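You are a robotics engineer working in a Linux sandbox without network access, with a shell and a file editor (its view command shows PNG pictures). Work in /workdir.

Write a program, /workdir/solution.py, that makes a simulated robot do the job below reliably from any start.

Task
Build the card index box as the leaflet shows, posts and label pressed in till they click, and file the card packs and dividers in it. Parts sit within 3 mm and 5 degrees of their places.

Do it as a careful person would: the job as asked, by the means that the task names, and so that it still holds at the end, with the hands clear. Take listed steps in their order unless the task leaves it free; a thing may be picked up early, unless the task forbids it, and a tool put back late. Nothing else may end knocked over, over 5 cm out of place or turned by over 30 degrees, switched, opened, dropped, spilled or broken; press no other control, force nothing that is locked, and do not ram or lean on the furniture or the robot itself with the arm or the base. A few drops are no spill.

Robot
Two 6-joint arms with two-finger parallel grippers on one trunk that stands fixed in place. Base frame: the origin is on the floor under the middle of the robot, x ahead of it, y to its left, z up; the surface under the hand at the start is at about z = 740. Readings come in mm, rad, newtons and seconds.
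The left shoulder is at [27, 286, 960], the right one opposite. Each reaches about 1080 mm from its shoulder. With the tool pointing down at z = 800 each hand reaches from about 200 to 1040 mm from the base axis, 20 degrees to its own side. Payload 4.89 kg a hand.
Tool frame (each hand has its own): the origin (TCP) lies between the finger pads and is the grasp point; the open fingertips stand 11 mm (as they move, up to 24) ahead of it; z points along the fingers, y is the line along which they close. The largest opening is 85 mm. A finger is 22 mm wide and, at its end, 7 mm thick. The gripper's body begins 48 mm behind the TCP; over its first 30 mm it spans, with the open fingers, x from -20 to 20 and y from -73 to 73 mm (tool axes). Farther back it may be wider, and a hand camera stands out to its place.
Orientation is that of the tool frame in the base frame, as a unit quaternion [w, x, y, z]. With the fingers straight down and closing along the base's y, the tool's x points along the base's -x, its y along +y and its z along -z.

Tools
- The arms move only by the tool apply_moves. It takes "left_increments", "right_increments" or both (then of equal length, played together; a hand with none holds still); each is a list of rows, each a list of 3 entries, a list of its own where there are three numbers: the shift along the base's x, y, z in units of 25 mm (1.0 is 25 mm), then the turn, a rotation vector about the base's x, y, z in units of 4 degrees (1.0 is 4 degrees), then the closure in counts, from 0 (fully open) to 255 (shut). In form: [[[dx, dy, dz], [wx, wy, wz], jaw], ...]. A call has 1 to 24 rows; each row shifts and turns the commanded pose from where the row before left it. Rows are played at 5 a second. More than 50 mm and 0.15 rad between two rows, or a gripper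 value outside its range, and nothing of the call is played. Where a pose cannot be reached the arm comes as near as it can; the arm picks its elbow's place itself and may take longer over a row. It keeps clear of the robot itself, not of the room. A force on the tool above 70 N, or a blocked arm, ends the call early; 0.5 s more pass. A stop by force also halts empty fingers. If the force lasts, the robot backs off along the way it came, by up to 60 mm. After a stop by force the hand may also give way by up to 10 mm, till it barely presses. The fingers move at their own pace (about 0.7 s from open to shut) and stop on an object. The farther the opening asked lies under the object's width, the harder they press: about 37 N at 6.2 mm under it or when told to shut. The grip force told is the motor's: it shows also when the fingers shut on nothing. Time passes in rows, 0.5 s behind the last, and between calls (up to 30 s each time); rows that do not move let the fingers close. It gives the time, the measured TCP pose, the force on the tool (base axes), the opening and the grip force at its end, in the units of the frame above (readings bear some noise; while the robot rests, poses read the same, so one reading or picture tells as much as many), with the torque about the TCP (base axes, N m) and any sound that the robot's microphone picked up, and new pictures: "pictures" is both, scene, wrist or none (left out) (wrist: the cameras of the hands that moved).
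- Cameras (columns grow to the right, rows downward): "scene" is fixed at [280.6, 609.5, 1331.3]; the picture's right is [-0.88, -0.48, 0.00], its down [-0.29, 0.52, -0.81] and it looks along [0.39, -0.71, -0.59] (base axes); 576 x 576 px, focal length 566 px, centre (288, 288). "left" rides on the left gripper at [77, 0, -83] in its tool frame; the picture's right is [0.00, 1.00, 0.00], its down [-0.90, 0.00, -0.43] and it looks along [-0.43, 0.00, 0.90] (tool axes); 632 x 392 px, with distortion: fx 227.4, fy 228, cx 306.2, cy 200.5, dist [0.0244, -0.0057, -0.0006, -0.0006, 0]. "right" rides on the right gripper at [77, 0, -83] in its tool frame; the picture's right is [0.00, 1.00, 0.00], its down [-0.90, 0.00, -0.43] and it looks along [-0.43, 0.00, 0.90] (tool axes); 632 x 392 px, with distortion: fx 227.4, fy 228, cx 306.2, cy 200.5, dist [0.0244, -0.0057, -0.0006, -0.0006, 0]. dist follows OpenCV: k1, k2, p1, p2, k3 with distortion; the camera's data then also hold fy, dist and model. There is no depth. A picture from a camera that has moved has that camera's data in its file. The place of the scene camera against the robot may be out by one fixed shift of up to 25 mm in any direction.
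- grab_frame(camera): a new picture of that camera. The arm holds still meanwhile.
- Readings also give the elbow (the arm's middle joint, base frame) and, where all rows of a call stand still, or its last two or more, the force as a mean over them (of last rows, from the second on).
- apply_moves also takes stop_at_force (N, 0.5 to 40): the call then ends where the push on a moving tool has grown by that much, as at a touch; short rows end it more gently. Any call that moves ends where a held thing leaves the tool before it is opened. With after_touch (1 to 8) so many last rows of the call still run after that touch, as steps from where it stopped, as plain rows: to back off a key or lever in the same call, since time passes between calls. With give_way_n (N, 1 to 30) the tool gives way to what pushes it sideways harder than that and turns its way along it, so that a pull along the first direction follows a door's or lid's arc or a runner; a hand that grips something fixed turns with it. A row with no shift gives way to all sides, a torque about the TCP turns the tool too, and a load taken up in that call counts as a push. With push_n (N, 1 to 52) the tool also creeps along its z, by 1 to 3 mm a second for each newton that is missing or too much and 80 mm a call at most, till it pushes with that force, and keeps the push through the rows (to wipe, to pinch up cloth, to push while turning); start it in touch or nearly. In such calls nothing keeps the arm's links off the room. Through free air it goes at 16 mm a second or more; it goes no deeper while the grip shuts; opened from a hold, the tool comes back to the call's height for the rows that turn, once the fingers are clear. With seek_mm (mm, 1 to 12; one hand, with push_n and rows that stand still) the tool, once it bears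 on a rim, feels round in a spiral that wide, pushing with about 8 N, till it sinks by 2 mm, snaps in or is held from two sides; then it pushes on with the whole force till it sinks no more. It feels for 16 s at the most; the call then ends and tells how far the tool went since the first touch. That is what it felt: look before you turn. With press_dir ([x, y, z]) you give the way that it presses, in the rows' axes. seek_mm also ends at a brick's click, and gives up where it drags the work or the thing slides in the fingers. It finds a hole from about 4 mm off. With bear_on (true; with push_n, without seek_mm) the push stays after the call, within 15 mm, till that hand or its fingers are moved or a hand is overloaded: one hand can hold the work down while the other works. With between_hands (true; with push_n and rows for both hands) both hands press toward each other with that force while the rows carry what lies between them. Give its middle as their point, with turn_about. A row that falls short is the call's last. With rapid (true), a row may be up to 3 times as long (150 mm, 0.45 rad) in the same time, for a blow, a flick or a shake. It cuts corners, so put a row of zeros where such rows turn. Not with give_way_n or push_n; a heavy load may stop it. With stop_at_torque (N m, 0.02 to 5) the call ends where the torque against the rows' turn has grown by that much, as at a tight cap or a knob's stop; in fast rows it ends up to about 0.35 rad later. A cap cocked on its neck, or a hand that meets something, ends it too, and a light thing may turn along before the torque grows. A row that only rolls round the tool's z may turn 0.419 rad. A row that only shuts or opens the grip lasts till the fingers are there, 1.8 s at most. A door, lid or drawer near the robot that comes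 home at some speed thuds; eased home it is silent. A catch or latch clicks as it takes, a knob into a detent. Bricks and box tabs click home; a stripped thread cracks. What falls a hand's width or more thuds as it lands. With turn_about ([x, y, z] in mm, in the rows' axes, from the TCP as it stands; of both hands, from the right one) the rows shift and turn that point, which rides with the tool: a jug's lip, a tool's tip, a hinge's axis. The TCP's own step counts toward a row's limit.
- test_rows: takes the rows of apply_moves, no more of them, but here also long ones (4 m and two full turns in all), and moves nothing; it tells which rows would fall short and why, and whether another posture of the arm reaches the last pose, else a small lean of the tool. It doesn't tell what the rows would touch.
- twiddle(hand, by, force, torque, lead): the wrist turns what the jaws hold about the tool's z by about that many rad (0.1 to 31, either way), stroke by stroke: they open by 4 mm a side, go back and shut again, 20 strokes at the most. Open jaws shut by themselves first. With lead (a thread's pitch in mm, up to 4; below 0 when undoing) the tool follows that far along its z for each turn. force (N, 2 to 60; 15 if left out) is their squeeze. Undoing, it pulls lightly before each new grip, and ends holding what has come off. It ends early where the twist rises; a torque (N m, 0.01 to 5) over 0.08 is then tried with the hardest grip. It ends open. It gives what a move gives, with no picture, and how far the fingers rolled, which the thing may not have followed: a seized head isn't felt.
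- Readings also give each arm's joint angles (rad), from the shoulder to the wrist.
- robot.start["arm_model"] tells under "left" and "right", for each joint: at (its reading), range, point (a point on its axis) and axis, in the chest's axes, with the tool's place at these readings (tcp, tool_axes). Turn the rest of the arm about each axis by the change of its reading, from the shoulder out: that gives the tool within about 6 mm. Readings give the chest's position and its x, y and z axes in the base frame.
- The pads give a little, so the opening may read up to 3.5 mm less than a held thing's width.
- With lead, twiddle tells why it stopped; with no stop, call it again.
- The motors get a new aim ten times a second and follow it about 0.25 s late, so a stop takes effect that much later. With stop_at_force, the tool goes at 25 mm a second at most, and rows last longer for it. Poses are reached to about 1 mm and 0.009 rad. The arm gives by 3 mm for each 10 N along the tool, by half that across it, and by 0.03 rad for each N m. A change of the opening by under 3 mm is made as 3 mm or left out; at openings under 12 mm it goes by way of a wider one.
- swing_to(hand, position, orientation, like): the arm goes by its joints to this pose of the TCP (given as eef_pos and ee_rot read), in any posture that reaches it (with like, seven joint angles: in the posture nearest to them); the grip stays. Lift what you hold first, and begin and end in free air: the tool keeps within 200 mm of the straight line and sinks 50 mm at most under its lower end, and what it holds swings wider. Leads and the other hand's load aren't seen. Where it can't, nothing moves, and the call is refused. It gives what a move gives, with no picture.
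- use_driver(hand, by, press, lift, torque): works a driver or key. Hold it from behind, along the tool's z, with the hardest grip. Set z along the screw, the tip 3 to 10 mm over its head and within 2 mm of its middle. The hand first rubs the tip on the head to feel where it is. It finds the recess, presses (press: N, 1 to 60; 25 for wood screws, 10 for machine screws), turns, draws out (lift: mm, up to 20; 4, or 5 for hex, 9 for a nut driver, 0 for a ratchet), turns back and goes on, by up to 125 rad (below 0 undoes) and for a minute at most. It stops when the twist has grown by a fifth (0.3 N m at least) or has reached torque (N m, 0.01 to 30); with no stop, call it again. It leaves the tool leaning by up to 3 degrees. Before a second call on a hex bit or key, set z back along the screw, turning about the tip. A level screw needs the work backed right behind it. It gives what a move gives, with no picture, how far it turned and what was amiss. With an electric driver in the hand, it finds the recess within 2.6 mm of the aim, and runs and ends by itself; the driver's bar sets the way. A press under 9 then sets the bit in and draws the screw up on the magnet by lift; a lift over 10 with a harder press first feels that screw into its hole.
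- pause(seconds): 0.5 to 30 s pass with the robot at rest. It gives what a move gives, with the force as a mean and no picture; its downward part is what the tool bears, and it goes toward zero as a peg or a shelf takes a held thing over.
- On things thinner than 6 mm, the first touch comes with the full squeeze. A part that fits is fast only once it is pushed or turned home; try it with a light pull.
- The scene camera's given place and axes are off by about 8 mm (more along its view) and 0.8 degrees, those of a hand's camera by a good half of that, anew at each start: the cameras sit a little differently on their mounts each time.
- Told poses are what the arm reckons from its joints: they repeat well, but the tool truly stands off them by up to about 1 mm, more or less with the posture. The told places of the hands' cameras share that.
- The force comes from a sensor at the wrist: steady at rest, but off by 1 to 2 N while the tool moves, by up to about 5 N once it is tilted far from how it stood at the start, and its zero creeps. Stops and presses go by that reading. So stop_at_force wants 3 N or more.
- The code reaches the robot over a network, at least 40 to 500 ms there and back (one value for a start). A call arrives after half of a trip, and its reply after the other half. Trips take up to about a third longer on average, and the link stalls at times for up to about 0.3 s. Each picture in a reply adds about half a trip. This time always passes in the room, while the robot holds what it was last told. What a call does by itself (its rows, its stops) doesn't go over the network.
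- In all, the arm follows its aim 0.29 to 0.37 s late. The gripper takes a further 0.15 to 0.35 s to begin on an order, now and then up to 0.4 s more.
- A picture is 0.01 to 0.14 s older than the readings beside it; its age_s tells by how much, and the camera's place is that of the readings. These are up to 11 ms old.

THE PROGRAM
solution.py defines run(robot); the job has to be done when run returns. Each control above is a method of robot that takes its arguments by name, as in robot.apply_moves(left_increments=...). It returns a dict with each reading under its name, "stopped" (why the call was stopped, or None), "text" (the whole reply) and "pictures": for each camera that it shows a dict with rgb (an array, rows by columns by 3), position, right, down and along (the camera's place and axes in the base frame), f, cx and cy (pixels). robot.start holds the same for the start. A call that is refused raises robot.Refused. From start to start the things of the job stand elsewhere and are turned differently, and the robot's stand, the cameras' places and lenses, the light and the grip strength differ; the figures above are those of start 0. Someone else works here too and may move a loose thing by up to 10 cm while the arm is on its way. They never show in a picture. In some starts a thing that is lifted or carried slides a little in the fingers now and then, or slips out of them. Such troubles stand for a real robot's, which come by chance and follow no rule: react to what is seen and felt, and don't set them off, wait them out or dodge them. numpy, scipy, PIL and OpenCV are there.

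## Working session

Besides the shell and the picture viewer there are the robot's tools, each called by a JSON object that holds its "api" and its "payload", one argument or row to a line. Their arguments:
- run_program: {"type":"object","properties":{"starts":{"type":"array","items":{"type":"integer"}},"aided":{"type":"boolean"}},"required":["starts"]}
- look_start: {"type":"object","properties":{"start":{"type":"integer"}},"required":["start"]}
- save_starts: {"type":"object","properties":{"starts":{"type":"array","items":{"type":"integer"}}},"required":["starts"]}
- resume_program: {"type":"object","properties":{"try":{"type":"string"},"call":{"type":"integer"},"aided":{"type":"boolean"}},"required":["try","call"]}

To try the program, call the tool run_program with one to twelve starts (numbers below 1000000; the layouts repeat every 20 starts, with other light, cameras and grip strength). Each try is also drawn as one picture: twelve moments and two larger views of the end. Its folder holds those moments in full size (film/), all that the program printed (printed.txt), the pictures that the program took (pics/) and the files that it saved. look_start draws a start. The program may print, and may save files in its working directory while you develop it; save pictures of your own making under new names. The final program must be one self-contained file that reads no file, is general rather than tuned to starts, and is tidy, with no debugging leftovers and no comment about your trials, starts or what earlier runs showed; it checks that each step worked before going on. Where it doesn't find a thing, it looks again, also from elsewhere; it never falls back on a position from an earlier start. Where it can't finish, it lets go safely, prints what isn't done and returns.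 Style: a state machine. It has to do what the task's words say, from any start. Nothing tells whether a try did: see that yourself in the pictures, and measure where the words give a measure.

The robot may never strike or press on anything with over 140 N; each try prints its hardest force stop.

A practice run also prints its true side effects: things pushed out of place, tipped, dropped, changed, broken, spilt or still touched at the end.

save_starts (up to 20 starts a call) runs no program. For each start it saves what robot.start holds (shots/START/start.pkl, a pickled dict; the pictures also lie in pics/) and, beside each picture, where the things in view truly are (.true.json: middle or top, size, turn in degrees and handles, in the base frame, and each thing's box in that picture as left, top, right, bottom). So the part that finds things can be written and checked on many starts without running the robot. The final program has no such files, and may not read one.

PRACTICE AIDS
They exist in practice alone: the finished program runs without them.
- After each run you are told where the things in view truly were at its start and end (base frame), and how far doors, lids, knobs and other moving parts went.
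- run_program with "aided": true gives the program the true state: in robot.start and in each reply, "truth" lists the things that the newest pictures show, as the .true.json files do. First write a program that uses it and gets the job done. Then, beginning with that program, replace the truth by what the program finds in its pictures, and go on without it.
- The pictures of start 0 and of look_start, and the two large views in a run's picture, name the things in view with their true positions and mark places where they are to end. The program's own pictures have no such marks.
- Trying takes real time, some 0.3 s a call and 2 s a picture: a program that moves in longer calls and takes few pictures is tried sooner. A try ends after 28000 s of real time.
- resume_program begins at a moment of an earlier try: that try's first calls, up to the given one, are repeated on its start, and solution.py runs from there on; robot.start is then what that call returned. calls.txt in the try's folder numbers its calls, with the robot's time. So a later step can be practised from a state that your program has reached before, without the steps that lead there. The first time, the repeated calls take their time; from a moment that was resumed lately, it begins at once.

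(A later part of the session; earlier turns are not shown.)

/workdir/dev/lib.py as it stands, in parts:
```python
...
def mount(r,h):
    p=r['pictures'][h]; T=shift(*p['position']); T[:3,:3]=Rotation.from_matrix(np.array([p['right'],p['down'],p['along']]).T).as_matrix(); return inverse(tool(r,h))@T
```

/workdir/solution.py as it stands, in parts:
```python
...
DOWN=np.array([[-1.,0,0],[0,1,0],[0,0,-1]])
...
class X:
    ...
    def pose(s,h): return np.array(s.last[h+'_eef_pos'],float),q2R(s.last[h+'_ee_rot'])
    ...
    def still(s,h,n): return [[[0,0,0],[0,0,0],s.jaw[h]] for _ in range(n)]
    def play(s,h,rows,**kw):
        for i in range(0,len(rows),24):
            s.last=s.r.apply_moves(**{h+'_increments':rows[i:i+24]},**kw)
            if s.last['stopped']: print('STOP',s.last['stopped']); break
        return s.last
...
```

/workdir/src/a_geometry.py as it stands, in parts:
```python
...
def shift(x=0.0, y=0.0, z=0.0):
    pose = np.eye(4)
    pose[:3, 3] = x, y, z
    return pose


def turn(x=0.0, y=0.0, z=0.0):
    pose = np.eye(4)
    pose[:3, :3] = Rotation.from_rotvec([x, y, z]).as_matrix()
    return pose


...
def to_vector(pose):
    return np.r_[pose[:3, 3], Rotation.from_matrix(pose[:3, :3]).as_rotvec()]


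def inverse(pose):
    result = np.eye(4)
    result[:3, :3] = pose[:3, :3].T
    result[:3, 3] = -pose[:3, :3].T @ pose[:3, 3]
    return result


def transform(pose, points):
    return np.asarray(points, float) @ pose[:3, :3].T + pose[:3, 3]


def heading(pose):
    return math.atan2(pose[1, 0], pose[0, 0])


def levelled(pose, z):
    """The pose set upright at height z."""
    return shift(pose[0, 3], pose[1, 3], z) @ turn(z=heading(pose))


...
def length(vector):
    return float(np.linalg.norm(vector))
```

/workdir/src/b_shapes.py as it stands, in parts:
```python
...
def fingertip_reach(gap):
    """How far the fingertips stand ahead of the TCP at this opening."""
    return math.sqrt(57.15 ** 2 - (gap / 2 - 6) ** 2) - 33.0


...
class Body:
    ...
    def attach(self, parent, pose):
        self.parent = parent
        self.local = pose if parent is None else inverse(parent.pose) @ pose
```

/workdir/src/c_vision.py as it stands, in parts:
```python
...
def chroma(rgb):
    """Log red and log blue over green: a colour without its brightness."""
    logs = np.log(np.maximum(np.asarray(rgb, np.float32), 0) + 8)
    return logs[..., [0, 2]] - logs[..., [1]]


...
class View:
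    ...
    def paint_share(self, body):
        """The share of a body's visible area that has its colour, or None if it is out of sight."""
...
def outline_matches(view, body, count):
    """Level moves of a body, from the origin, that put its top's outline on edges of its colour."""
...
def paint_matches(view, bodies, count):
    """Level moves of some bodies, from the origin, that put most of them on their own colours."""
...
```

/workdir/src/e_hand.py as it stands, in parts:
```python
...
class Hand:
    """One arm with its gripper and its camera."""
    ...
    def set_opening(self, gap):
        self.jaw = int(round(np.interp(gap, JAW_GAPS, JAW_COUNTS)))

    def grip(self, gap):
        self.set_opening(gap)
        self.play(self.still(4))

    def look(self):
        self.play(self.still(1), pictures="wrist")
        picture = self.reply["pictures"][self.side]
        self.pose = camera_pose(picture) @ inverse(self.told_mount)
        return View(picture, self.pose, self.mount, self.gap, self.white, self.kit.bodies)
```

```bash
cd /workdir; ls runs/007_start3 runs/007_start3/pics | head -30; head -5 runs/007_start3/calls.txt; df -h /workdir | tail -1
cat > src/f_job.py <<'E'
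# --------------------------------------------------------------------------
# The job
# --------------------------------------------------------------------------

CARRY_HEIGHT = 975.0  # of the TCP: whatever it holds clears all things on the table
PARKING = (480.0, 430.0, 1020.0)
SURVEY_HEIGHT = 1140.0  # of the camera
CALIBRATION_VIEWS = ((0, 0), (85, 18), (85, -12), (0, 18), (-85, -12), (-85, 18))  # yaw and tilt, degrees

# How far a thing that stands on the table may be from where it was thought to be
ON_TABLE = (20, 20, 2, 0.004, 0.004, 0.2)
UNCALIBRATED = (20, 20, 10, 0.03, 0.03, 0.2)
NEAR = (8, 8, 3, 0, 0, 0.05)
WIDE = (14, 14, 8, 0, 0, 0.06)
IN_HAND = (0.5, 0.4, 0.5, 0.006, 0.006, 0.006)


class Trouble(Exception):
    """The job cannot go on."""


class State(Enum):
    CALIBRATE = auto()
    NEXT_STEP = auto()
    FIND = auto()
    GRASP = auto()
    CARRY = auto()
    ALIGN = auto()
    INSERT = auto()
    PRESS = auto()
    RELEASE = auto()
    CHECK = auto()
    FINISH = auto()
    DONE = auto()


def tool_yaw(pose):
    return heading(pose @ DOWN)


def at_height(pose, z):
    return shift(z=z - pose[2, 3]) @ pose


class Job:
    def __init__(self, robot):
        self.kit = Kit()
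        self.base = self.kit.base
        self.hands = {side: Hand(robot, side, self.kit) for side in ("right", "left")}
        self.hand = self.part = None

    def run(self):
        state = State.CALIBRATE
        try:
            while state is not State.DONE:
                state = getattr(self, state.name.lower())()
        except Trouble as trouble:
            print(f"Stopped: {trouble}.")

    # ---- moving about

    def use(self, side):
        if self.hand is not self.hands[side]:
            for hand in self.hands.values():
                if hand.side != side:
                    self.park(hand)
            self.hand = self.hands[side]
        return self.hand

    def park(self, hand):
        self.travel(hand, shift(PARKING[0], PARKING[1] * hand.sign, PARKING[2]) @ DOWN)

    def travel(self, hand, target):
        """Up, across and down, with the camera passing on the robot's side."""
        start = at_height(hand.aim, max(hand.aim[2, 3], CARRY_HEIGHT))
        end = at_height(target, max(target[2, 3], CARRY_HEIGHT))
        middle = shift(*(start[:3, 3] + end[:3, 3]) / 2) @ turn(z=(tool_yaw(start) + tool_yaw(end)) / 2) @ DOWN
        if not hand.move(start, middle, end, target):
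            raise Trouble(f"the {hand.side} arm was stopped on its way")

    # ---- finding things

    def group(self, holder):
        return [holder] + self.kit.on(holder)

    def score(self, view, holder, support):
        shares = [view.paint_share(body) for body in self.group(holder) if body.paint is not None]
        return support + np.mean([share or 0.0 for share in shares])

    def search(self, holder):
        """Looks over the table, from one place after another, for a thing that stands on it."""
        hand, rest = self.hand, shift(z=TABLE)
        across = 0 if holder is self.base else 220 * hand.sign
        for x, y in ((650, 0), (740, 0), (560, 0), (650, 130), (650, -130)):
            tool = turn(y=12 * DEG) @ DOWN
            self.travel(hand, shift(*([x, across + y, SURVEY_HEIGHT] - transform(tool, hand.mount[:3, 3]))) @ tool)
            view = hand.look()
            if not hand.white.any():
                hand.white = view.white = np.median(chroma(view.rgb[:len(view.rgb) // 2]), axis=(0, 1))
            if self.search_view(view, holder, rest):
                return
        raise Trouble(f"the {holder.name} was not found")

    def search_view(self, view, holder, rest):
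        before, holder.local = holder.local, rest
        bodies = self.group(holder)
        if holder is self.base:
            moves = [move @ turn(z=quarter * 90 * DEG) for move in outline_matches(view, holder, 2)
                     for quarter in range(4)]
        else:
            moves = paint_matches(view, [b for b in bodies if b.paint is not None and length(b.paint) > 0.3], 3)
        results = []
        for move in moves:
            holder.local = move @ rest
            support = fit(view, bodies, holder, (20, 20, 5, 0.01, 0.01, 0.2), WIDE)
            results.append((self.score(view, holder, support), support, holder.local))
        score, support, best = max(results, key=lambda result: result[0])
        found = support > (0.75 if holder is self.base else 0.5) and score > 1.1
        holder.local = levelled(best, TABLE) if found else before
        return found

    def track(self, view, holder, spread=NEAR):
        """Fits a thing that stands on the table to a new picture, and tells whether it is there."""
        before = holder.local
        holder.local = levelled(before, TABLE)
        bodies = [body for body in self.group(holder)
                  if holder is not self.base or body is holder or body.kind.clicks]
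        support = fit(view, bodies, holder, ON_TABLE, spread)
        if support < 0.6:
            holder.local = before
        return support >= 0.6

    def calibrate_hand(self):
        hand, samples = self.hand, []
        for yaw, tilt in CALIBRATION_VIEWS:
            tool = turn(z=yaw * DEG) @ turn(y=tilt * DEG) @ DOWN
            focus = hand.mount[:3, 3] + 190 * np.array([-math.sin(12 * DEG), 0, math.cos(12 * DEG)])
            target = shift(*(transform(self.base.pose, [0, 0, BASE_TOP]) - transform(tool, focus))) @ tool
            if samples:
                hand.move(target)
            else:
                self.travel(hand, target)
            view = hand.look()
            self.base.local = levelled(self.base.pose, TABLE)
            if fit(view, [self.base], self.base, UNCALIBRATED, WIDE) < 0.7:
                return False
            samples.append((view.tool, inverse(view.camera) @ self.base.pose))
            hand.mount, self.base.local, misfit = solve_mount(samples, hand.told_mount, TABLE)
            if misfit > 0.8:
                return False
        return True

    # ---- states

    def calibrate(self):
        for side in ("left", "right"):
            hand = self.use(side)
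            for _ in range(4):
                hand.mount = hand.told_mount
                self.search(self.base)
                if self.calibrate_hand():
                    break
            else:
                raise Trouble(f"the {side} camera could not be calibrated")
        return State.NEXT_STEP

    def next_step(self):
        waiting = [part for part in self.kit.parts if part.parent is not self.base]
        if not waiting:
            return State.FINISH
        self.part = waiting[0]
        self.use(self.part.kind.side)
        return State.FIND

    def grip_pose(self):
        """The tool in the part's frame, turned so that the camera is on the robot's side at the seat."""
        part = self.part
        height = part.shape.size[2] - part.kind.depth + fingertip_reach(part.shape.size[1])
        grips = [shift(part.grip_x, 0, height) @ turn(z=yaw) @ DOWN for yaw in (0, math.pi)]
        return min(grips, key=lambda grip: max(abs(tool_yaw(self.base.pose @ part.seat @ grip)),
                                               abs(tool_yaw(part.pose @ grip)) - 30 * DEG))

    def find(self):
        hand, part = self.hand, self.part
        if not part.known:
            self.search(part.parent)
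        self.grip = self.grip_pose()
        hand.set_opening(part.kind.opening)
        self.travel(hand, shift(z=45) @ levelled(part.pose, part.pose[2, 3]) @ self.grip)
        view = hand.look()
        if part.parent is None:
            if not self.track(view, part):
                self.search(part)
                return State.FIND
            return State.GRASP
        if not self.track(view, part.parent):
            self.search(part.parent)
            return State.FIND
        part.local = part.slot
        support = fit(view, [part], part, part.kind.play, 1.5 * np.array(part.kind.play))
        if support < 0.4 and (view.paint_share(part) or 0) < 0.3:
            part.parent = part.local = None
            self.search(part)
            return State.FIND
        return State.GRASP

    def grasp(self):
        hand, part = self.hand, self.part
        upright = levelled(part.pose, part.pose[2, 3])
        target = upright @ self.grip
        if not hand.move(shift(z=25) @ target, target, speed=CAREFUL, stop_at_force=8):
            raise Trouble(f"the fingers met something at the {part.name}")
        hand.grip(0)
        x, _, z = (inverse(upright) @ hand.pose)[:3, 3] - self.grip[:3, 3]
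        part.parent, part.local = hand, inverse(shift(x, 0, z) @ self.grip)
        hand.move(shift(z=20) @ hand.aim, speed=5)
        return State.CARRY

    def tool_for(self, height):
        """Where the tool holds the part this high over its seat."""
        seat = levelled(self.base.pose, self.base.pose[2, 3]) @ self.part.seat
        return shift(z=height) @ seat @ inverse(self.part.local)

    def carry(self):
        self.travel(self.hand, at_height(self.tool_for(0), CARRY_HEIGHT))
        view = self.hand.look()
        self.held = self.part.local
        fit(view, [self.part], self.part, IN_HAND, None, levelled(self.grip, self.grip[2, 3]))
        if not self.track(view, self.base):
            self.search(self.base)
            return State.CARRY
        return State.ALIGN

    def align(self):
        hand, part = self.hand, self.part
        hand.move(self.tool_for(part.kind.entry + 12), speed=20)
        view = hand.look()
        part.local = self.held
        fit(view, [part], part, IN_HAND, None, shift(*self.grip[:3, 3]))
        if not self.track(view, self.base):
            return State.CARRY
        return State.INSERT

    def insert(self):
        hand, part = self.hand, self.part
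        offset = hand.aim @ inverse(hand.pose)
        hand.move(self.tool_for(part.kind.entry + 3), speed=5)
        hand.move(self.tool_for(-2), speed=4, stop_at_force=5)
        return State.PRESS if part.kind.clicks else State.RELEASE

    def press(self):
        self.hand.play(self.hand.still(15), push_n=45)
        return State.RELEASE

    def release(self):
        hand, part = self.hand, self.part
        part.attach(self.base, part.pose)
        hand.grip(part.shape.size[1] + 8)
        hand.move(shift(z=45) @ hand.aim, speed=CAREFUL)
        return State.CHECK

    def check(self):
        view = self.hand.look()
        self.part.local = self.part.seat
        self.track(view, self.base)
        fit(view, [self.part], self.part, self.part.kind.play)
        return State.NEXT_STEP

    def finish(self):
        for hand in self.hands.values():
            self.park(hand)
        return State.DONE


def run(robot):
    Job(robot).run()
E
cat > dev/hook.py <<'E'


# ======================= development hooks =======================
import pickle as _pk, time as _tm
np.set_printoptions(precision=2, suppress=True, linewidth=220)
_LOG = []; _N = [0]; _J = [None]; _T0 = _tm.process_time()
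_QUIET = []
def _p(*a):
    _QUIET.append(' '.join(str(x) for x in a))
def _snap(kit):
    return {b.name: (getattr(b.parent, 'name', getattr(b.parent, 'side', None)), None if b.local is None else b.local.copy()) for b in kit.bodies}
def _v(T):
    v = to_vector(T); return np.r_[v[:3], v[3:] / DEG]
_fit0 = fit
def fit(view, bodies, moved, sigma, *a, **k):
    before = moved.local
    s = _fit0(view, bodies, moved, sigma, *a, **k)
    _p('      fit', moved.name, len(bodies), 'sup %.2f' % s, _v(inverse(before) @ moved.local))
    if _LOG: _LOG[-1]['after'] = _snap(_J[0].kit)
    return s
_solve0 = solve_mount
def solve_mount(*a):
    r = _solve0(*a); _p('      mount', _v(inverse(a[1]) @ r[0]), 'z %.1f misfit %.2f' % (r[1][2, 3], r[2])); return r
_look0 = Hand.look
def _look(self, *a, **k):
    v = _look0(self, *a, **k)
    pic = {k: x for k, x in self.reply['pictures'][self.side].items() if k != 'rgb'}
    _LOG.append(dict(call=_N[0], side=self.side, pic=pic, tool=v.tool, mount=self.mount, gap=v.gap, white=v.white, before=_snap(self.kit),
                     after=_snap(self.kit), truth=self.reply.get('truth'), part=getattr(_J[0].part, 'name', None)))
    _p('    look', len(_LOG) - 1)
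    return v
Hand.look = _look
class _Robot:
    def __init__(s, r): s._r = r; s.start = r.start; s.Refused = r.Refused
    def __getattr__(s, n):
        f = getattr(s._r, n)
        def g(**k):
            r = f(**k); _N[0] += 1
            for h in ('left', 'right'):
                if h + '_increments' in k:
                    H = _J[0].hands[h]; P = np.array(r[h + '_eef_pos'])
                    snd = [l for l in r['text'].split('\n') if any(w in l for w in ('sound', 'click', 'thud', 'first touch', 'microphone'))]
                    _p('   #%d t%.0f' % (_N[0], r['time_s']), h[0], len(k[h + '_increments']), {a: b for a, b in k.items() if 'incr' not in a and a != 'pictures'} or '',
                       P, 'e', P - H.aim[:3, 3], 'F', np.array(r[h + '_wrist_force']), 'T', np.array(r[h + '_ft_torque']), 'gap', r[h + '_finger_gap'], r[h + '_gripper_force'], (r['stopped'] or '')[:110], snd or '')
            return r
        return g
def _wrap(name):
    f = getattr(Job, name)
    def g(self):
        _p(name.upper(), getattr(self.part, 'name', ''))
        r = f(self)
        if self.part is not None and self.part.known and self.base.known and name in ('align', 'insert', 'press', 'check', 'release'):
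            _p('  -> off seat', _v(inverse(self.base.pose @ self.part.seat) @ self.part.pose))
        return r
    setattr(Job, name, g)
for _s in State:
    if hasattr(Job, _s.name.lower()): _wrap(_s.name.lower())
def run(robot):
    job = _J[0] = Job(_Robot(robot))
    try:
        _DEV(job) if '_DEV' in globals() else job.run()
    finally:
        _pk.dump(_LOG, open('log.pkl', 'wb')); open('trace.txt', 'w').write('\n'.join(_QUIET) + '\n')
        print('cpu %.0f s, %d calls, %d looks' % (_tm.process_time() - _T0, _N[0], len(_LOG)))
E
cat > dev/build.sh <<'E'
#!/bin/bash
# usage: build.sh [extra.py ...] (development build) | build.sh final
cd /workdir
if [ "$1" = final ]; then cat src/[0a-y]_*.py > solution.py; else cat src/[0a-y]_*.py dev/hook.py "$@" > solution.py; fi
python3 -m py_compile solution.py && rm -rf __pycache__
E
chmod +x dev/build.sh; dev/build.sh
```

```text
runs/007_start3:
calls.txt
film
film.png
log.pkl
pics
printed.txt
solution.py

runs/007_start3/pics:
000_left.json
000_left.png
000_right.json
000_right.png
000_scene.json
000_scene.png
001_left.json
001_left.png
002_right.json
002_right.png
006_right.json
006_right.png
007_right.json
007_right.png
009_right.json
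009_right.png
010_right.json
010_right.png
012_right.json
012_right.png
1 2.0 s apply_moves
2 4.2 s apply_moves
3 7.0 s apply_moves
4 9.3 s apply_moves
5 11.2 s apply_moves
/dev/vda        252G  1.9G   80G   3% /
```

{"api": "run_program", "payload": {
  "starts": [0],
  "aided": true
}}

```text
start 0: the program ran to its end; ended at 118 s after 50 calls; force stops 0; side effects: card rack is still touched; index cards green is still touched; picture: runs/008_start0/film.png
truly, at the start (base frame, mm): index box base middle [601.0, 23.0, 748.0], turned -134.0 degrees; long box panel middle [530.0, 255.0, 775.0], turned -90.0 degrees; short box panel middle [572.0, 255.0, 775.0], turned -90.0 degrees; long box panel middle [614.0, 255.0, 775.0], turned -90.0 degrees; short box panel middle [656.0, 255.0, 775.0], turned -90.0 degrees; red divider middle [695.0, 255.0, 795.0], turned -90.0 degrees; blue divider middle [737.0, 255.0, 795.0], turned -90.0 degrees; green divider middle [779.0, 255.0, 795.0], turned -90.0 degrees; pink card pack middle [769.0, -215.0, 784.0], turned -90.0 degrees; blue card pack middle [713.0, -215.0, 784.0], turned -90.0 degrees; green card pack middle [657.0, -215.0, 784.0], turned -90.0 degrees; grooved corner post middle [595.0, -149.0, 780.0], turned -90.0 degrees; grooved corner post middle [595.0, -193.0, 780.0], turned -90.0 degrees; grooved corner post middle [595.0, -237.0, 780.0], turned -90.0 degrees; grooved corner post middle [595.0, -281.0, 780.0], turned -90.0 degrees; brass label holder middle [537.0, -215.0, 763.0], turned -90.0 degrees
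truly, at the end (base frame, mm): index box base middle [601.0, 23.0, 748.0], turned -134.0 degrees; long box panel middle [530.0, 255.0, 775.0], turned -90.0 degrees; short box panel middle [572.0, 255.0, 775.0], turned -90.0 degrees; long box panel middle [614.0, 255.0, 775.0], turned -90.0 degrees; short box panel middle [656.0, 255.0, 775.0], turned -90.0 degrees; red divider middle [695.0, 255.0, 795.0], turned -90.0 degrees; green divider middle [779.0, 255.0, 795.0], turned -90.0 degrees; pink card pack middle [769.0, -215.0, 784.0], turned -90.0 degrees; blue card pack middle [713.0, -215.0, 784.0], turned -90.0 degrees; green card pack middle [661.0, -215.0, 785.0], turned -90.0 degrees; grooved corner post middle [703.0, 29.0, 782.0], turned -134.0 degrees; grooved corner post middle [595.0, -193.0, 780.0], turned -90.0 degrees; grooved corner post middle [595.0, -237.0, 780.0], turned -90.0 degrees; grooved corner post middle [595.0, -281.0, 780.0], turned -90.0 degrees; brass label holder middle [537.0, -215.0, 763.0], turned -90.0 degrees; card rack middle [655.0, -215.0, 747.0], turned -90.0 degrees
Stopped: the fingers met something at the post 2.
cpu 7 s, 50 calls, 20 looks
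```

```bash
cd /workdir; grep -n "" runs/008_start0/trace.txt | sed -n '/NEXT_STEP/,$p' | cut -c1-260; grep mount runs/008_start0/trace.txt | sed -n '6p;12p'
```

```text
86:NEXT_STEP 
87:FIND post 1
88:   #31 t73 r 19  [ 709.2 -219.2 1037.9] e [ 0.31 -0.36  0.45] F [-0.1 -0.1  0.7] T [ 0.   -0.01  0.  ] gap 85.1 0.1  
89:   #32 t74 r 1  [ 709.2 -219.2 1037.8] e [ 0.31 -0.36  0.35] F [0.  0.1 0.5] T [-0.04  0.01  0.01] gap 85.1 0.1  
90:    look 14
91:      fit card rack 9 sup 0.85 [ 1.    3.7   0.76  0.13 -0.31 -0.31]
92:      fit card rack 9 sup 0.40 [-10.     1.95   2.98   0.12  -0.75   5.31]
93:      fit card rack 9 sup 0.29 [-0.05  1.23  3.5   0.35  0.89 -0.69]
94:   #33 t81 r 18  [ 595.7 -149.1  860.4] e [ 0.07  0.21 -0.71] F [0.3 0.1 0.2] T [-0.02  0.05  0.  ] gap 32.0 0.1  
95:   #34 t82 r 1  [ 595.9 -149.1  860.7] e [ 0.27  0.21 -0.41] F [0.2 0.1 0.2] T [-0.01  0.03 -0.01] gap 32.0 0.1  
96:    look 15
97:      fit card rack 9 sup 0.89 [-0.21 -0.31 -0.02  0.02 -0.16  0.01]
98:      fit post 1 1 sup 0.81 [-0.05 -0.18 -0.06 -0.07 -0.27 -0.33]
99:GRASP post 1
100:   #35 t85 r 5 {'stop_at_force': 8} [ 595.1 -148.7  815.9] e [-0.03  0.34  0.07] F [-0.2  0.3  0.3] T [-0.01  0.    0.02] gap 32.0 0.0  
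101:   #36 t88 r 4  [ 595.2 -148.6  816.1] e [0.07 0.44 0.27] F [-0.1  0.9  0.7] T [-0.11  0.03  0.01] gap 16.1 36.5  
102:   #37 t89 r 4  [ 595.3 -148.7  835.8] e [ 0.17  0.34 -0.03] F [ 0.3 -0.2 -0.1] T [0.01 0.05 0.01] gap 16.1 36.8  
103:CARRY post 1
104:   #38 t93 r 13  [703.3  28.8 975.2] e [-0.09  0.54  0.2 ] F [0.5 0.  0.1] T [0.   0.08 0.01] gap 16.1 36.8  
105:   #39 t94 r 1  [703.4  28.8 974.9] e [ 0.01  0.54 -0.1 ] F [ 0.3  0.2 -0.1] T [-0.02  0.05  0.01] gap 16.1 36.9  
106:    look 16
107:      fit post 1 1 sup 0.85 [-0.99 -0.5  -0.24 -0.26  0.31 -0.05]
108:      fit base 1 sup 0.89 [-0.31  0.03  0.07  0.02 -0.    0.01]
109:ALIGN post 1
110:   #40 t96 r 7  [703.7  29.  838.5] e [ 0.36  1.09 -0.19] F [-0.2  0.6 -0.1] T [-0.08 -0.02  0.01] gap 16.1 36.6  
111:   #41 t98 r 1  [703.7  29.  838.6] e [ 0.36  1.09 -0.09] F [ 0.2  0.6 -0.3] T [-0.08  0.04  0.02] gap 16.1 36.7  
112:    look 17
113:      fit post 1 1 sup 0.75 [-0.37 -0.7   0.02 -0.38  0.06 -0.02]
114:      fit base 1 sup 0.89 [ 0.03 -0.29  0.31 -0.05 -0.07  0.03]
115:  -> off seat [-0.44  0.11 22.27 -0.01  0.01 -0.22]
116:INSERT post 1
117:   #42 t99 r 2  [703.7  29.  829.5] e [ 0.33  0.66 -0.18] F [ 0.  -0.1  0.8] T [0.01 0.01 0.02] gap 16.1 36.9  
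118:   #43 t101 r 4 {'stop_at_force': 5} [703.4  28.8 819.2] e [0.03 0.46 4.52] F [-0.2  0.2  0.5] T [-0.01 -0.01  0.02] gap 16.1 37.2 stopped in row 4 (right hand): the force on the tool changed by as much as was asked; the commanded pose now l 
119:  -> off seat [-0.44 -0.46  2.67 -0.08  0.15 -0.3 ]
120:PRESS post 1
121:   #44 t105 r 15 {'push_n': 45} [704.9  30.5 780.1] e [  1.5   1.7 -39.1] F [-7.5 -1.6 42.5] T [-0.1   0.35  0.  ] gap 16.1 36.7  
122:  -> off seat [ -3.32  -0.45 -36.42  -0.01   0.61  -0.04]
123:RELEASE post 1
124:   #45 t108 r 4  [705.2  30.5 780.1] e [  1.8   1.7 -39.1] F [-0.5  0.1  0.1] T [-0.01 -0.07  0.01] gap 23.9 0.1  
125:   #46 t109 r 4  [704.1  28.4 802.3] e [  0.7  -0.4 -61.9] F [ 0.5  0.1 -0.5] T [-0.02  0.1  -0.01] gap 23.9 0.0  
126:  -> off seat [ -3.32  -0.45 -36.42  -0.01   0.61  -0.04]
127:CHECK post 1
128:   #47 t110 r 1  [704.1  28.4 802.3] e [  0.7  -0.4 -61.9] F [ 0.6  0.  -0.5] T [-0.01  0.12 -0.01] gap 23.9 0.1  
129:    look 18
130:      fit base 2 sup 0.88 [-0.73 -0.06  0.12 -0.11 -0.15 -0.13]
131:      fit post 1 1 sup 0.91 [-0.39  0.01  0.19  0.03 -1.43 -0.08]
132:  -> off seat [-0.39  0.01  0.19  0.03 -1.43 -0.08]
133:NEXT_STEP post 1
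134:FIND post 2
135:   #48 t114 r 14  [ 595.8 -192.5  799.1] e [  0.73   0.59 -61.91] F [ 0.  -0.1  1.1] T [0.02 0.   0.02] gap 32.0 0.1  
136:   #49 t116 r 1  [ 595.9 -192.5  799.5] e [  0.83   0.59 -61.51] F [ 0.  -0.1  0.8] T [0.01 0.   0.01] gap 32.0 0.2  
137:    look 19
138:      fit card rack 8 sup 0.80 [-0.16  0.21 -0.08  0.07  0.01 -0.02]
139:      fit post 2 1 sup 0.90 [-0.23  0.02 -0.18 -0.04 -0.47 -0.47]
140:GRASP post 2
141:   #50 t118 r 5 {'stop_at_force': 8} [ 596.7 -192.6  777.3] e [  1.39   0.1  -38.49] F [-0.5  0.9  0.5] T [-0.09 -0.03  0.  ] gap 32.0 0.1 stopped in row 4 (right hand): the force on the tool changed by as much as was asked; the commanded pose now l 
      mount [ 0.55  2.51 -8.01  0.12  0.3   0.17] z 739.8 misfit 0.29
      mount [-1.46  0.34 -5.96  0.51 -0.19  0.16] z 740.0 misfit 0.35
```

View /workdir/runs/008_start0/film.png

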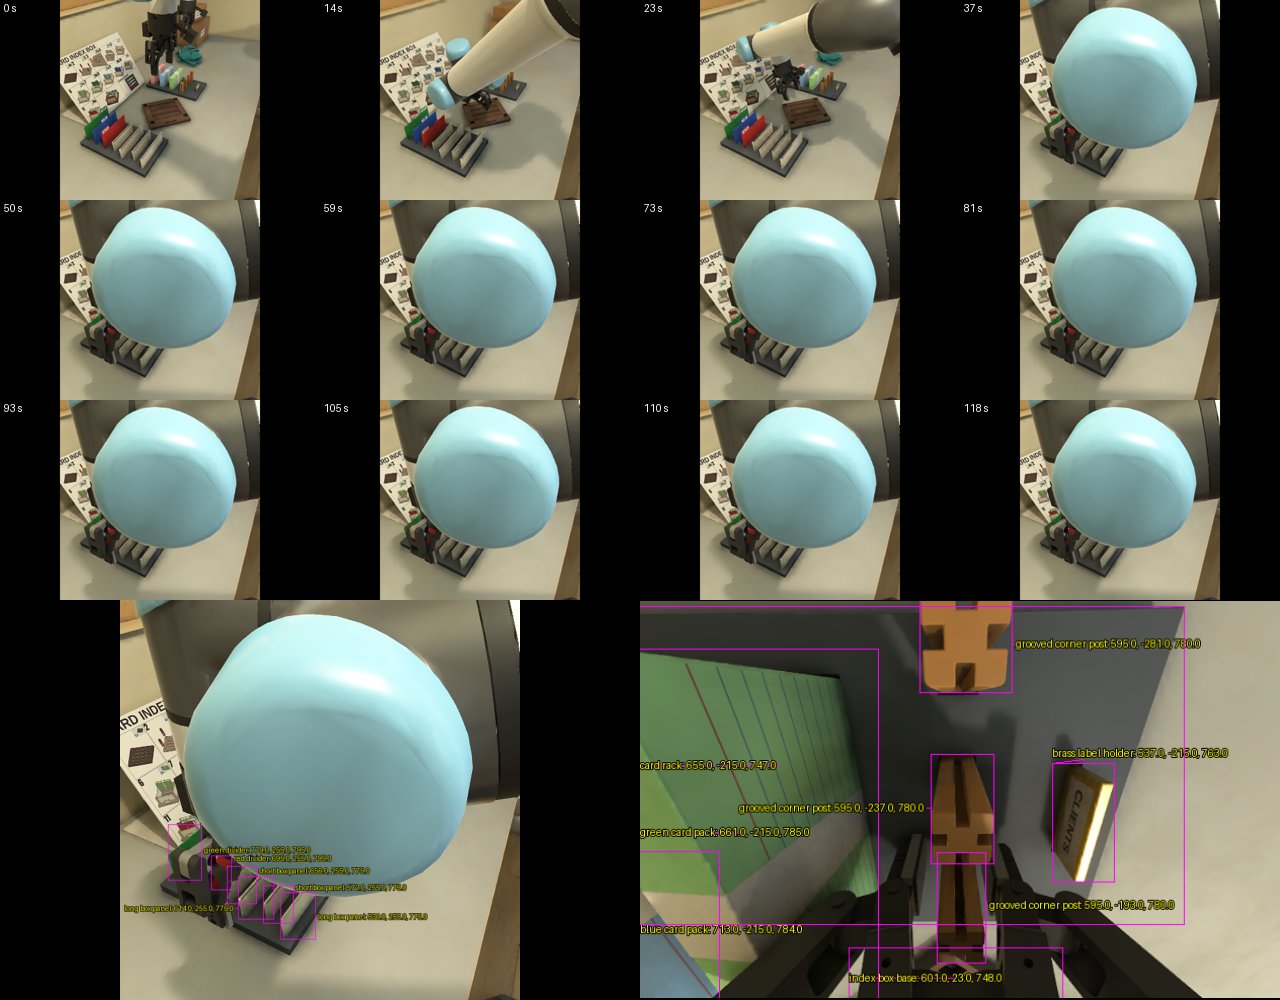

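```bash
cd /workdir; python3 - <<'E'
p='src/f_job.py'; s=open(p).read()
a=s.index('    def insert(self):'); b=s.index('    def check(self):')
s=s[:a]+'''    def insert(self):
        hand, part = self.hand, self.part
        hand.move(self.tool_for(part.kind.entry + 3), speed=5)
        hand.move(self.tool_for(-2), speed=4, stop_at_force=5)
        return State.RELEASE

    def release(self):
        hand, part = self.hand, self.part
        part.attach(self.base, part.pose)
        hand.grip(part.shape.size[1] + 8)
        hand.move(shift(z=45) @ hand.aim, speed=CAREFUL)
        return State.PRESS if part.kind.clicks else State.CHECK

    def press(self):
        hand, part = self.hand, self.part
        hand.grip(0)
        top = shift(z=part.shape.size[2] + fingertip_reach(0))
        target = at_height(hand.aim, (self.base.pose @ part.seat @ top)[2, 3])
        hand.move(shift(z=8) @ target, speed=CAREFUL)
        hand.move(shift(z=-2) @ target, speed=4, stop_at_force=5)
        for force in (15, 30, 50):
            hand.play(hand.still(8), push_n=force)
        hand.aim = hand.pose
        hand.move(shift(z=45) @ hand.aim, speed=CAREFUL)
        hand.play(hand.still(1))
        hand.aim = hand.pose
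        return State.CHECK

'''+s[b:]
s=s.replace("PARKING = (480.0, 430.0, 1020.0)","PARKING = (600.0, 400.0, 1120.0)")
s=s.replace("levelled(self.grip, self.grip[2, 3]))","shift(*self.grip[:3, 3]))")
open(p,'w').write(s)
p='dev/hook.py'; s=open(p).read()
s=s.replace("snd = [l for l in r['text'].split('\\n') if any(w in l for w in ('sound', 'click', 'thud', 'first touch', 'microphone'))]",
"snd = {a: b for a, b in r.items() if not a.startswith(('left', 'right', 'chest')) and a not in ('text', 'stopped', 'truth', 'pictures', 'time_s')}; _TX.append((_N[0], r['text']))")
s=s.replace("_QUIET = []","_QUIET = []; _TX = []")
s=s.replace("        print('cpu","        open('texts.txt', 'w').write('\\n'.join('#%d\\n%s' % t for t in _TX))\n        print('cpu")
s=s.replace("(r['stopped'] or '')[:110]","(r['stopped'] or '').replace('the force on the tool changed by as much as was asked', 'touch')[:60]")
open(p,'w').write(s)
E
dev/build.sh
```

```text
(no output)
```

{"api": "run_program", "payload": {
  "starts": [0],
  "aided": true
}}

```text
start 0: the program ran to its end; ended at 562 s after 252 calls; force stops 0; side effects: index cards blue is still touched; picture: runs/009_start0/film.png
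truly, at the start (base frame, mm): index box base middle [601.0, 23.0, 748.0], turned -134.0 degrees; long box panel middle [530.0, 255.0, 775.0], turned -90.0 degrees; short box panel middle [572.0, 255.0, 775.0], turned -90.0 degrees; long box panel middle [614.0, 255.0, 775.0], turned -90.0 degrees; short box panel middle [656.0, 255.0, 775.0], turned -90.0 degrees; red divider middle [695.0, 255.0, 795.0], turned -90.0 degrees; blue divider middle [737.0, 255.0, 795.0], turned -90.0 degrees; green divider middle [779.0, 255.0, 795.0], turned -90.0 degrees; pink card pack middle [769.0, -215.0, 784.0], turned -90.0 degrees; blue card pack middle [713.0, -215.0, 784.0], turned -90.0 degrees; green card pack middle [657.0, -215.0, 784.0], turned -90.0 degrees; grooved corner post middle [595.0, -149.0, 780.0], turned -90.0 degrees; grooved corner post middle [595.0, -193.0, 780.0], turned -90.0 degrees; grooved corner post middle [595.0, -237.0, 780.0], turned -90.0 degrees; grooved corner post middle [595.0, -281.0, 780.0], turned -90.0 degrees; brass label holder middle [537.0, -215.0, 763.0], turned -90.0 degrees
truly, at the end (base frame, mm): index box base middle [600.0, 23.0, 748.0], turned -134.0 degrees; long box panel middle [650.0, -25.0, 785.0], turned -134.0 degrees; short box panel middle [658.0, 72.0, 785.0], turned -44.0 degrees; long box panel middle [561.0, 62.0, 785.0], turned -134.0 degrees; short box panel middle [553.0, -35.0, 785.0], turned 136.0 degrees; red divider middle [695.0, 255.0, 795.0], turned -90.0 degrees; blue divider middle [737.0, 255.0, 795.0], turned -90.0 degrees; green divider middle [592.0, 31.0, 781.0], turned -134.0 degrees; pink card pack middle [769.0, -215.0, 784.0], turned -90.0 degrees; blue card pack middle [683.0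, -128.0, 987.0], turned -180.0 degrees; green card pack middle [635.0, -9.0, 790.0], turned -135.0 degrees; grooved corner post middle [702.0, 28.0, 782.0], turned -134.0 degrees; grooved corner post middle [598.0, -79.0, 782.0], turned -133.0 degrees; grooved corner post middle [614.0, 115.0, 782.0], turned -134.0 degrees; grooved corner post middle [509.0, 8.0, 782.0], turned -134.0 degrees; brass label holder middle [547.0, 76.0, 765.0], turned -135.0 degrees
Stopped: the base was not found.
cpu 34 s, 252 calls, 67 looks
```

```bash
cd /workdir; sed -n '/^GRASP post 1/,/^FIND post 3/p' runs/009_start0/trace.txt | grep -v '^    look' | cut -c1-230; grep -A14 '^#49$' runs/009_start0/texts.txt | cut -c1-400
```

```text
GRASP post 1
   #35 t85 r 5 {'stop_at_force': 8} [ 595.3 -148.3  814.9] e [ 0.45  1.06 -0.45] F [-0.4 -0.4  0.2] T [ 0.05 -0.06  0.01] gap 32.0 0.1  
   #36 t87 r 4  [ 595.2 -148.3  814.9] e [ 0.35  1.06 -0.45] F [-0.6 -0.3  0.4] T [ 0.03 -0.07  0.01] gap 16.1 36.5  
   #37 t89 r 4  [ 595.3 -148.4  834.6] e [ 0.45  0.96 -0.75] F [-0.3  0.  -1. ] T [ 0.   -0.05 -0.01] gap 16.1 36.6  
CARRY post 1
   #38 t92 r 13  [704.5  30.2 974.3] e [ 0.71  1.56 -0.7 ] F [-0.1 -0.3 -0.6] T [0.02 0.   0.01] gap 16.1 37.1  
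   #39 t93 r 1  [704.4  29.9 974.3] e [ 0.61  1.26 -0.7 ] F [ 0.1 -0.2 -0.5] T [0.   0.02 0.01] gap 16.1 36.7  
      fit post 1 1 sup 0.81 [-1.44 -0.47 -0.17 -0.26  0.46 -0.08]
      fit base 1 sup 0.89 [ 0.07 -0.23 -0.39 -0.06 -0.02  0.03]
ALIGN post 1
   #40 t96 r 7  [703.4  29.4 835.8] e [ 0.33  1.34 -1.64] F [ 0.3 -0.1 -0.1] T [0.01 0.06 0.01] gap 16.1 36.7  
   #41 t97 r 1  [703.4  29.4 836. ] e [ 0.33  1.34 -1.44] F [ 0.4  0.  -0.5] T [0.   0.06 0.  ] gap 16.1 37.2  
      fit post 1 1 sup 0.76 [-0.85 -0.59  0.1  -0.35  0.24 -0.01]
      fit base 1 sup 0.89 [-0.27 -0.06 -0.15 -0.11 -0.06  0.01]
  -> off seat [-0.63 -0.41 21.03 -0.05  0.14 -0.25]
INSERT post 1
   #42 t98 r 2  [704.4  30.  827.2] e [ 0.95  1.45 -1.21] F [-0.3  0.1  0. ] T [-0.03 -0.04  0.02] gap 16.1 36.9  
   #43 t100 r 4 {'stop_at_force': 5} [704.4  30.  824.8] e [ 0.95  1.45 11.39] F [0.1 0.2 0.5] T [-0.01  0.03  0.02] gap 16.1 37.2 stopped in row 3 (right hand): touch; the commanded pose now {'stopped in row 3 (right hand)': "the
  -> off seat [-1.8  -0.72  9.59 -0.18  0.15 -0.31]
RELEASE post 1
   #44 t102 r 4  [704.3  30.1 824.8] e [-0.1  0.1  0. ] F [-0.7  0.6  0.4] T [-0.1  -0.07  0.03] gap 23.9 0.0  
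   #45 t104 r 4  [703.8  29.8 869.1] e [-0.6 -0.2 -0.7] F [ 0.2 -0.3  0.1] T [0.04 0.01 0.01] gap 23.9 0.0  
  -> off seat [-1.8  -0.72  9.59 -0.18  0.15 -0.31]
PRESS post 1
   #46 t106 r 4  [703.8  29.9 869.3] e [-0.6 -0.1 -0.5] F [-0.1  0.   0.3] T [ 0.   -0.02  0.01] gap 0.0 28.5  
   #47 t107 r 3  [704.   30.2 845.1] e [-0.4   0.2  -0.37] F [-0.3  0.3  0.3] T [-0.04 -0.02  0.02] gap 0.0 28.8  
   #48 t109 r 3 {'stop_at_force': 5} [704.1  30.3 841.2] e [-0.3   0.3   5.73] F [-0.3  0.4  1. ] T [-0.05  0.    0.01] gap 0.0 28.8 stopped in row 3 (right hand): touch; the commanded pose now {'stopped in row 3 (right hand)': "t
   #49 t111 r 8 {'push_n': 15} [704.2  30.3 840. ] e [ 0.1  0.  -1.2] F [-2.8 -1.2 14. ] T [-0.13  0.19  0.02] gap 0.0 28.6  {'heard': 'snap'}
   #50 t114 r 8 {'push_n': 30} [704.3  30.4 840. ] e [ 0.2  0.1 -1.2] F [-6.4 -3.1 31.9] T [-0.23  0.38  0.05] gap 0.0 26.9  
   #51 t116 r 8 {'push_n': 50} [704.4  30.5 839.9] e [ 0.3  0.2 -1.3] F [-9.9 -4.1 50.3] T [-0.15  0.5   0.06] gap 0.0 26.8  
   #52 t118 r 4  [704.1  30.  859.3] e [ -0.3  -0.5 -25.6] F [-0.3  0.2 -0.7] T [-0.02 -0.04 -0.01] gap 0.0 28.7  
   #53 t119 r 1  [704.1  30.  859.1] e [ -0.3  -0.5 -25.8] F [-0.2  0.2 -0.9] T [-0.01 -0.02 -0.01] gap 0.0 28.5  
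  -> off seat [-1.8  -0.72  9.59 -0.18  0.15 -0.31]
CHECK post 1
   #54 t120 r 1  [704.1  30.  859.2] e [0.  0.  0.1] F [-0.2  0.1 -0.7] T [ 0.   -0.02 -0.01] gap 0.0 29.1  
      fit base 2 sup 0.88 [-0.36 -0.17 -0.47 -0.13 -0.19 -0.04]
      fit post 1 1 sup 0.81 [-0.14 -0.03  0.07  0.01 -0.57  0.  ]
  -> off seat [-0.14 -0.03  0.07  0.01 -0.57  0.  ]
NEXT_STEP post 1
FIND post 2
   #55 t124 r 14  [ 594.9 -193.5  861.1] e [-0.02 -0.02  0.53] F [-0.3  0.1  0. ] T [-0.03 -0.03  0.  ] gap 32.0 0.1  
   #56 t125 r 1  [ 595.2 -193.7  860.7] e [ 0.28 -0.22  0.13] F [-0.2  0.1  0.5] T [-0.03 -0.02  0.01] gap 32.0 0.0  
      fit card rack 8 sup 0.91 [-0.43  0.18 -0.46 -0.   -0.02  0.03]
      fit post 2 1 sup 0.80 [-0.1  -0.14 -0.04 -0.04 -0.22 -0.39]
GRASP post 2
   #57 t128 r 5 {'stop_at_force': 8} [ 595.1 -192.9  815.8] e [0.15 0.09 0.19] F [0.1 0.5 0.4] T [-0.08  0.01  0.03] gap 32.0 0.0  
   #58 t130 r 4  [ 595.1 -192.9  815.9] e [0.15 0.09 0.29] F [0.4 0.5 0.7] T [-0.08  0.02  0.03] gap 16.1 36.5  
   #59 t132 r 4  [ 595.3 -193.   835.5] e [ 0.35 -0.01 -0.11] F [ 0.6  0.2 -0.8] T [-0.04  0.09 -0.01] gap 16.1 37.0  
CARRY post 2
   #60 t135 r 13  [598.9 -78.6 974.8] e [ 0.59 -0.01 -0.2 ] F [-0.1 -0.5 -1. ] T [ 0.06 -0.01  0.  ] gap 16.1 36.2  
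   #61 t136 r 1  [598.9 -78.8 975. ] e [ 0.59 -0.21  0.  ] F [-0.2 -0.6 -0.5] T [ 0.08 -0.03  0.02] gap 16.1 37.3  
      fit post 2 1 sup 0.76 [-0.33 -0.53  0.11 -0.26  0.08 -0.06]
      fit base 2 sup 0.94 [-0.24  0.68 -0.37  0.13 -0.09 -0.04]
ALIGN post 2
   #62 t139 r 7  [598.9 -79.8 838.1] e [ 0.02 -0.59  0.17] F [0.6 0.  0.6] T [-0.01  0.1  -0.01] gap 16.1 36.6  
   #63 t140 r 1  [599.  -79.8 837.9] e [ 0.12 -0.59 -0.03] F [0.6 0.1 0.7] T [-0.02  0.09 -0.01] gap 16.1 37.4  
      fit post 2 1 sup 0.85 [-0.4  -0.41  0.14 -0.17  0.07 -0.05]
      fit base 2 sup 0.93 [-0.07 -0.05 -0.44 -0.06  0.01 -0.02]
  -> off seat [ 0.22  0.84 22.09 -0.19  0.03  0.06]
INSERT post 2
   #64 t142 r 2  [599.  -79.8 828.6] e [ 0.21 -0.63 -0.22] F [ 0.  -0.2 -0.6] T [0.03 0.02 0.02] gap 16.1 36.8  
   #65 t143 r 4 {'stop_at_force': 5} [598.7 -79.4 824.9] e [-0.09 -0.23 11.08] F [-1.4  1.   0.2] T [-0.03 -0.09  0.01] gap 16.1 37.0 stopped in row 3 (right hand): touch; the commanded pose now {'stopped in row 3 (right hand)': "
  -> off seat [ 0.03 -0.39  9.18 -0.31  0.15  0.06]
RELEASE post 2
   #66 t145 r 4  [598.7 -79.4 824.9] e [0. 0. 0.] F [-0.8  0.6 -0.2] T [-0.08 -0.09  0.01] gap 23.9 0.2  
   #67 t147 r 4  [598.9 -79.6 870.4] e [ 0.2 -0.2  0.5] F [ 0.3  1.1 -0.6] T [-0.15  0.06 -0.01] gap 23.9 0.1  
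  -> off seat [ 0.03 -0.39  9.18 -0.31  0.15  0.06]
PRESS post 2
   #68 t149 r 4  [598.9 -79.6 870.2] e [ 0.2 -0.2  0.3] F [ 0.4  0.7 -0.9] T [-0.1   0.07  0.  ] gap 0.0 28.9  
   #69 t150 r 3  [599.1 -79.2 845.2] e [ 0.4  0.2 -0.1] F [-0.4  0.   0.4] T [-0.01 -0.03  0.01] gap 0.0 28.8  
   #70 t152 r 3 {'stop_at_force': 5} [599.7 -79.3 841.2] e [1.  0.1 5.9] F [0.2 0.1 0. ] T [-0.04  0.07  0.01] gap 0.0 26.5 stopped in row 3 (right hand): touch; the commanded pose now {'stopped in row 3 (right hand)': "the force 
   #71 t154 r 8 {'push_n': 15} [599.4 -79.1 840. ] e [-0.3  0.2 -1.2] F [-2.2 -2.  15.6] T [-0.07  0.31  0.01] gap 0.0 27.2  {'heard': 'snap'}
   #72 t157 r 8 {'push_n': 30} [599.6 -79.1 839.9] e [-0.1  0.2 -1.3] F [-3.9 -2.6 30.9] T [-0.06  0.4   0.01] gap 0.0 26.7  
   #73 t160 r 8 {'push_n': 50} [599.8 -78.8 839.9] e [ 0.1  0.5 -1.3] F [-8.3 -4.2 50.4] T [-0.23  0.56  0.04] gap 0.0 27.1  
   #74 t161 r 4  [598.8 -79.7 861.7] e [ -1.   -0.9 -23.2] F [-1.  -0.4 -0.5] T [ 0.05 -0.11  0.  ] gap 0.0 28.7  
   #75 t162 r 1  [598.8 -79.7 862. ] e [ -1.   -0.9 -22.9] F [-0.9 -0.3 -0.5] T [ 0.03 -0.09 -0.01] gap 0.0 29.0  
  -> off seat [ 0.03 -0.39  9.18 -0.31  0.15  0.06]
CHECK post 2
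   #76 t163 r 1  [598.8 -79.7 862. ] e [0. 0. 0.] F [-1.  -0.1 -0.5] T [ 0.01 -0.11 -0.01] gap 0.0 28.6  
      fit base 3 sup 0.93 [-0.07  0.17 -0.14  0.18  0.06 -0.11]
      fit post 2 1 sup 0.87 [-0.1   0.03  0.05  0.15 -0.48 -0.37]
  -> off seat [-0.1   0.03  0.05  0.15 -0.48 -0.37]
NEXT_STEP post 2
FIND post 3
#49
time_s: 111.3
left_eef_pos: [599.4, 399.9, 1122.5]
left_ee_rot: [0.0, 0.0, 1.0, -0.002]
left_wrist_force: [0.2, 0.0, -0.3]
left_mean force: [0.12, -0.25, -0.43]
left_ft_torque: [0.02, 0.02, -0.01]
left_finger_gap: 85.1
left_gripper_force: 0.1
left_joint angles: [-0.215, 0.075, 0.0, 1.546, 1.62, 1.567, -0.215]
left_elbow: [92.8, 420.0, 1384.0]
right_eef_pos: [704.2, 30.3, 840.0]
right_ee_rot: [0.0, -0.386, 0.923, -0.006]
right_wrist_force: [-2.8, -1.2, 14.0]
right_mean force: [-2.11, -0.66, 13.19]
```

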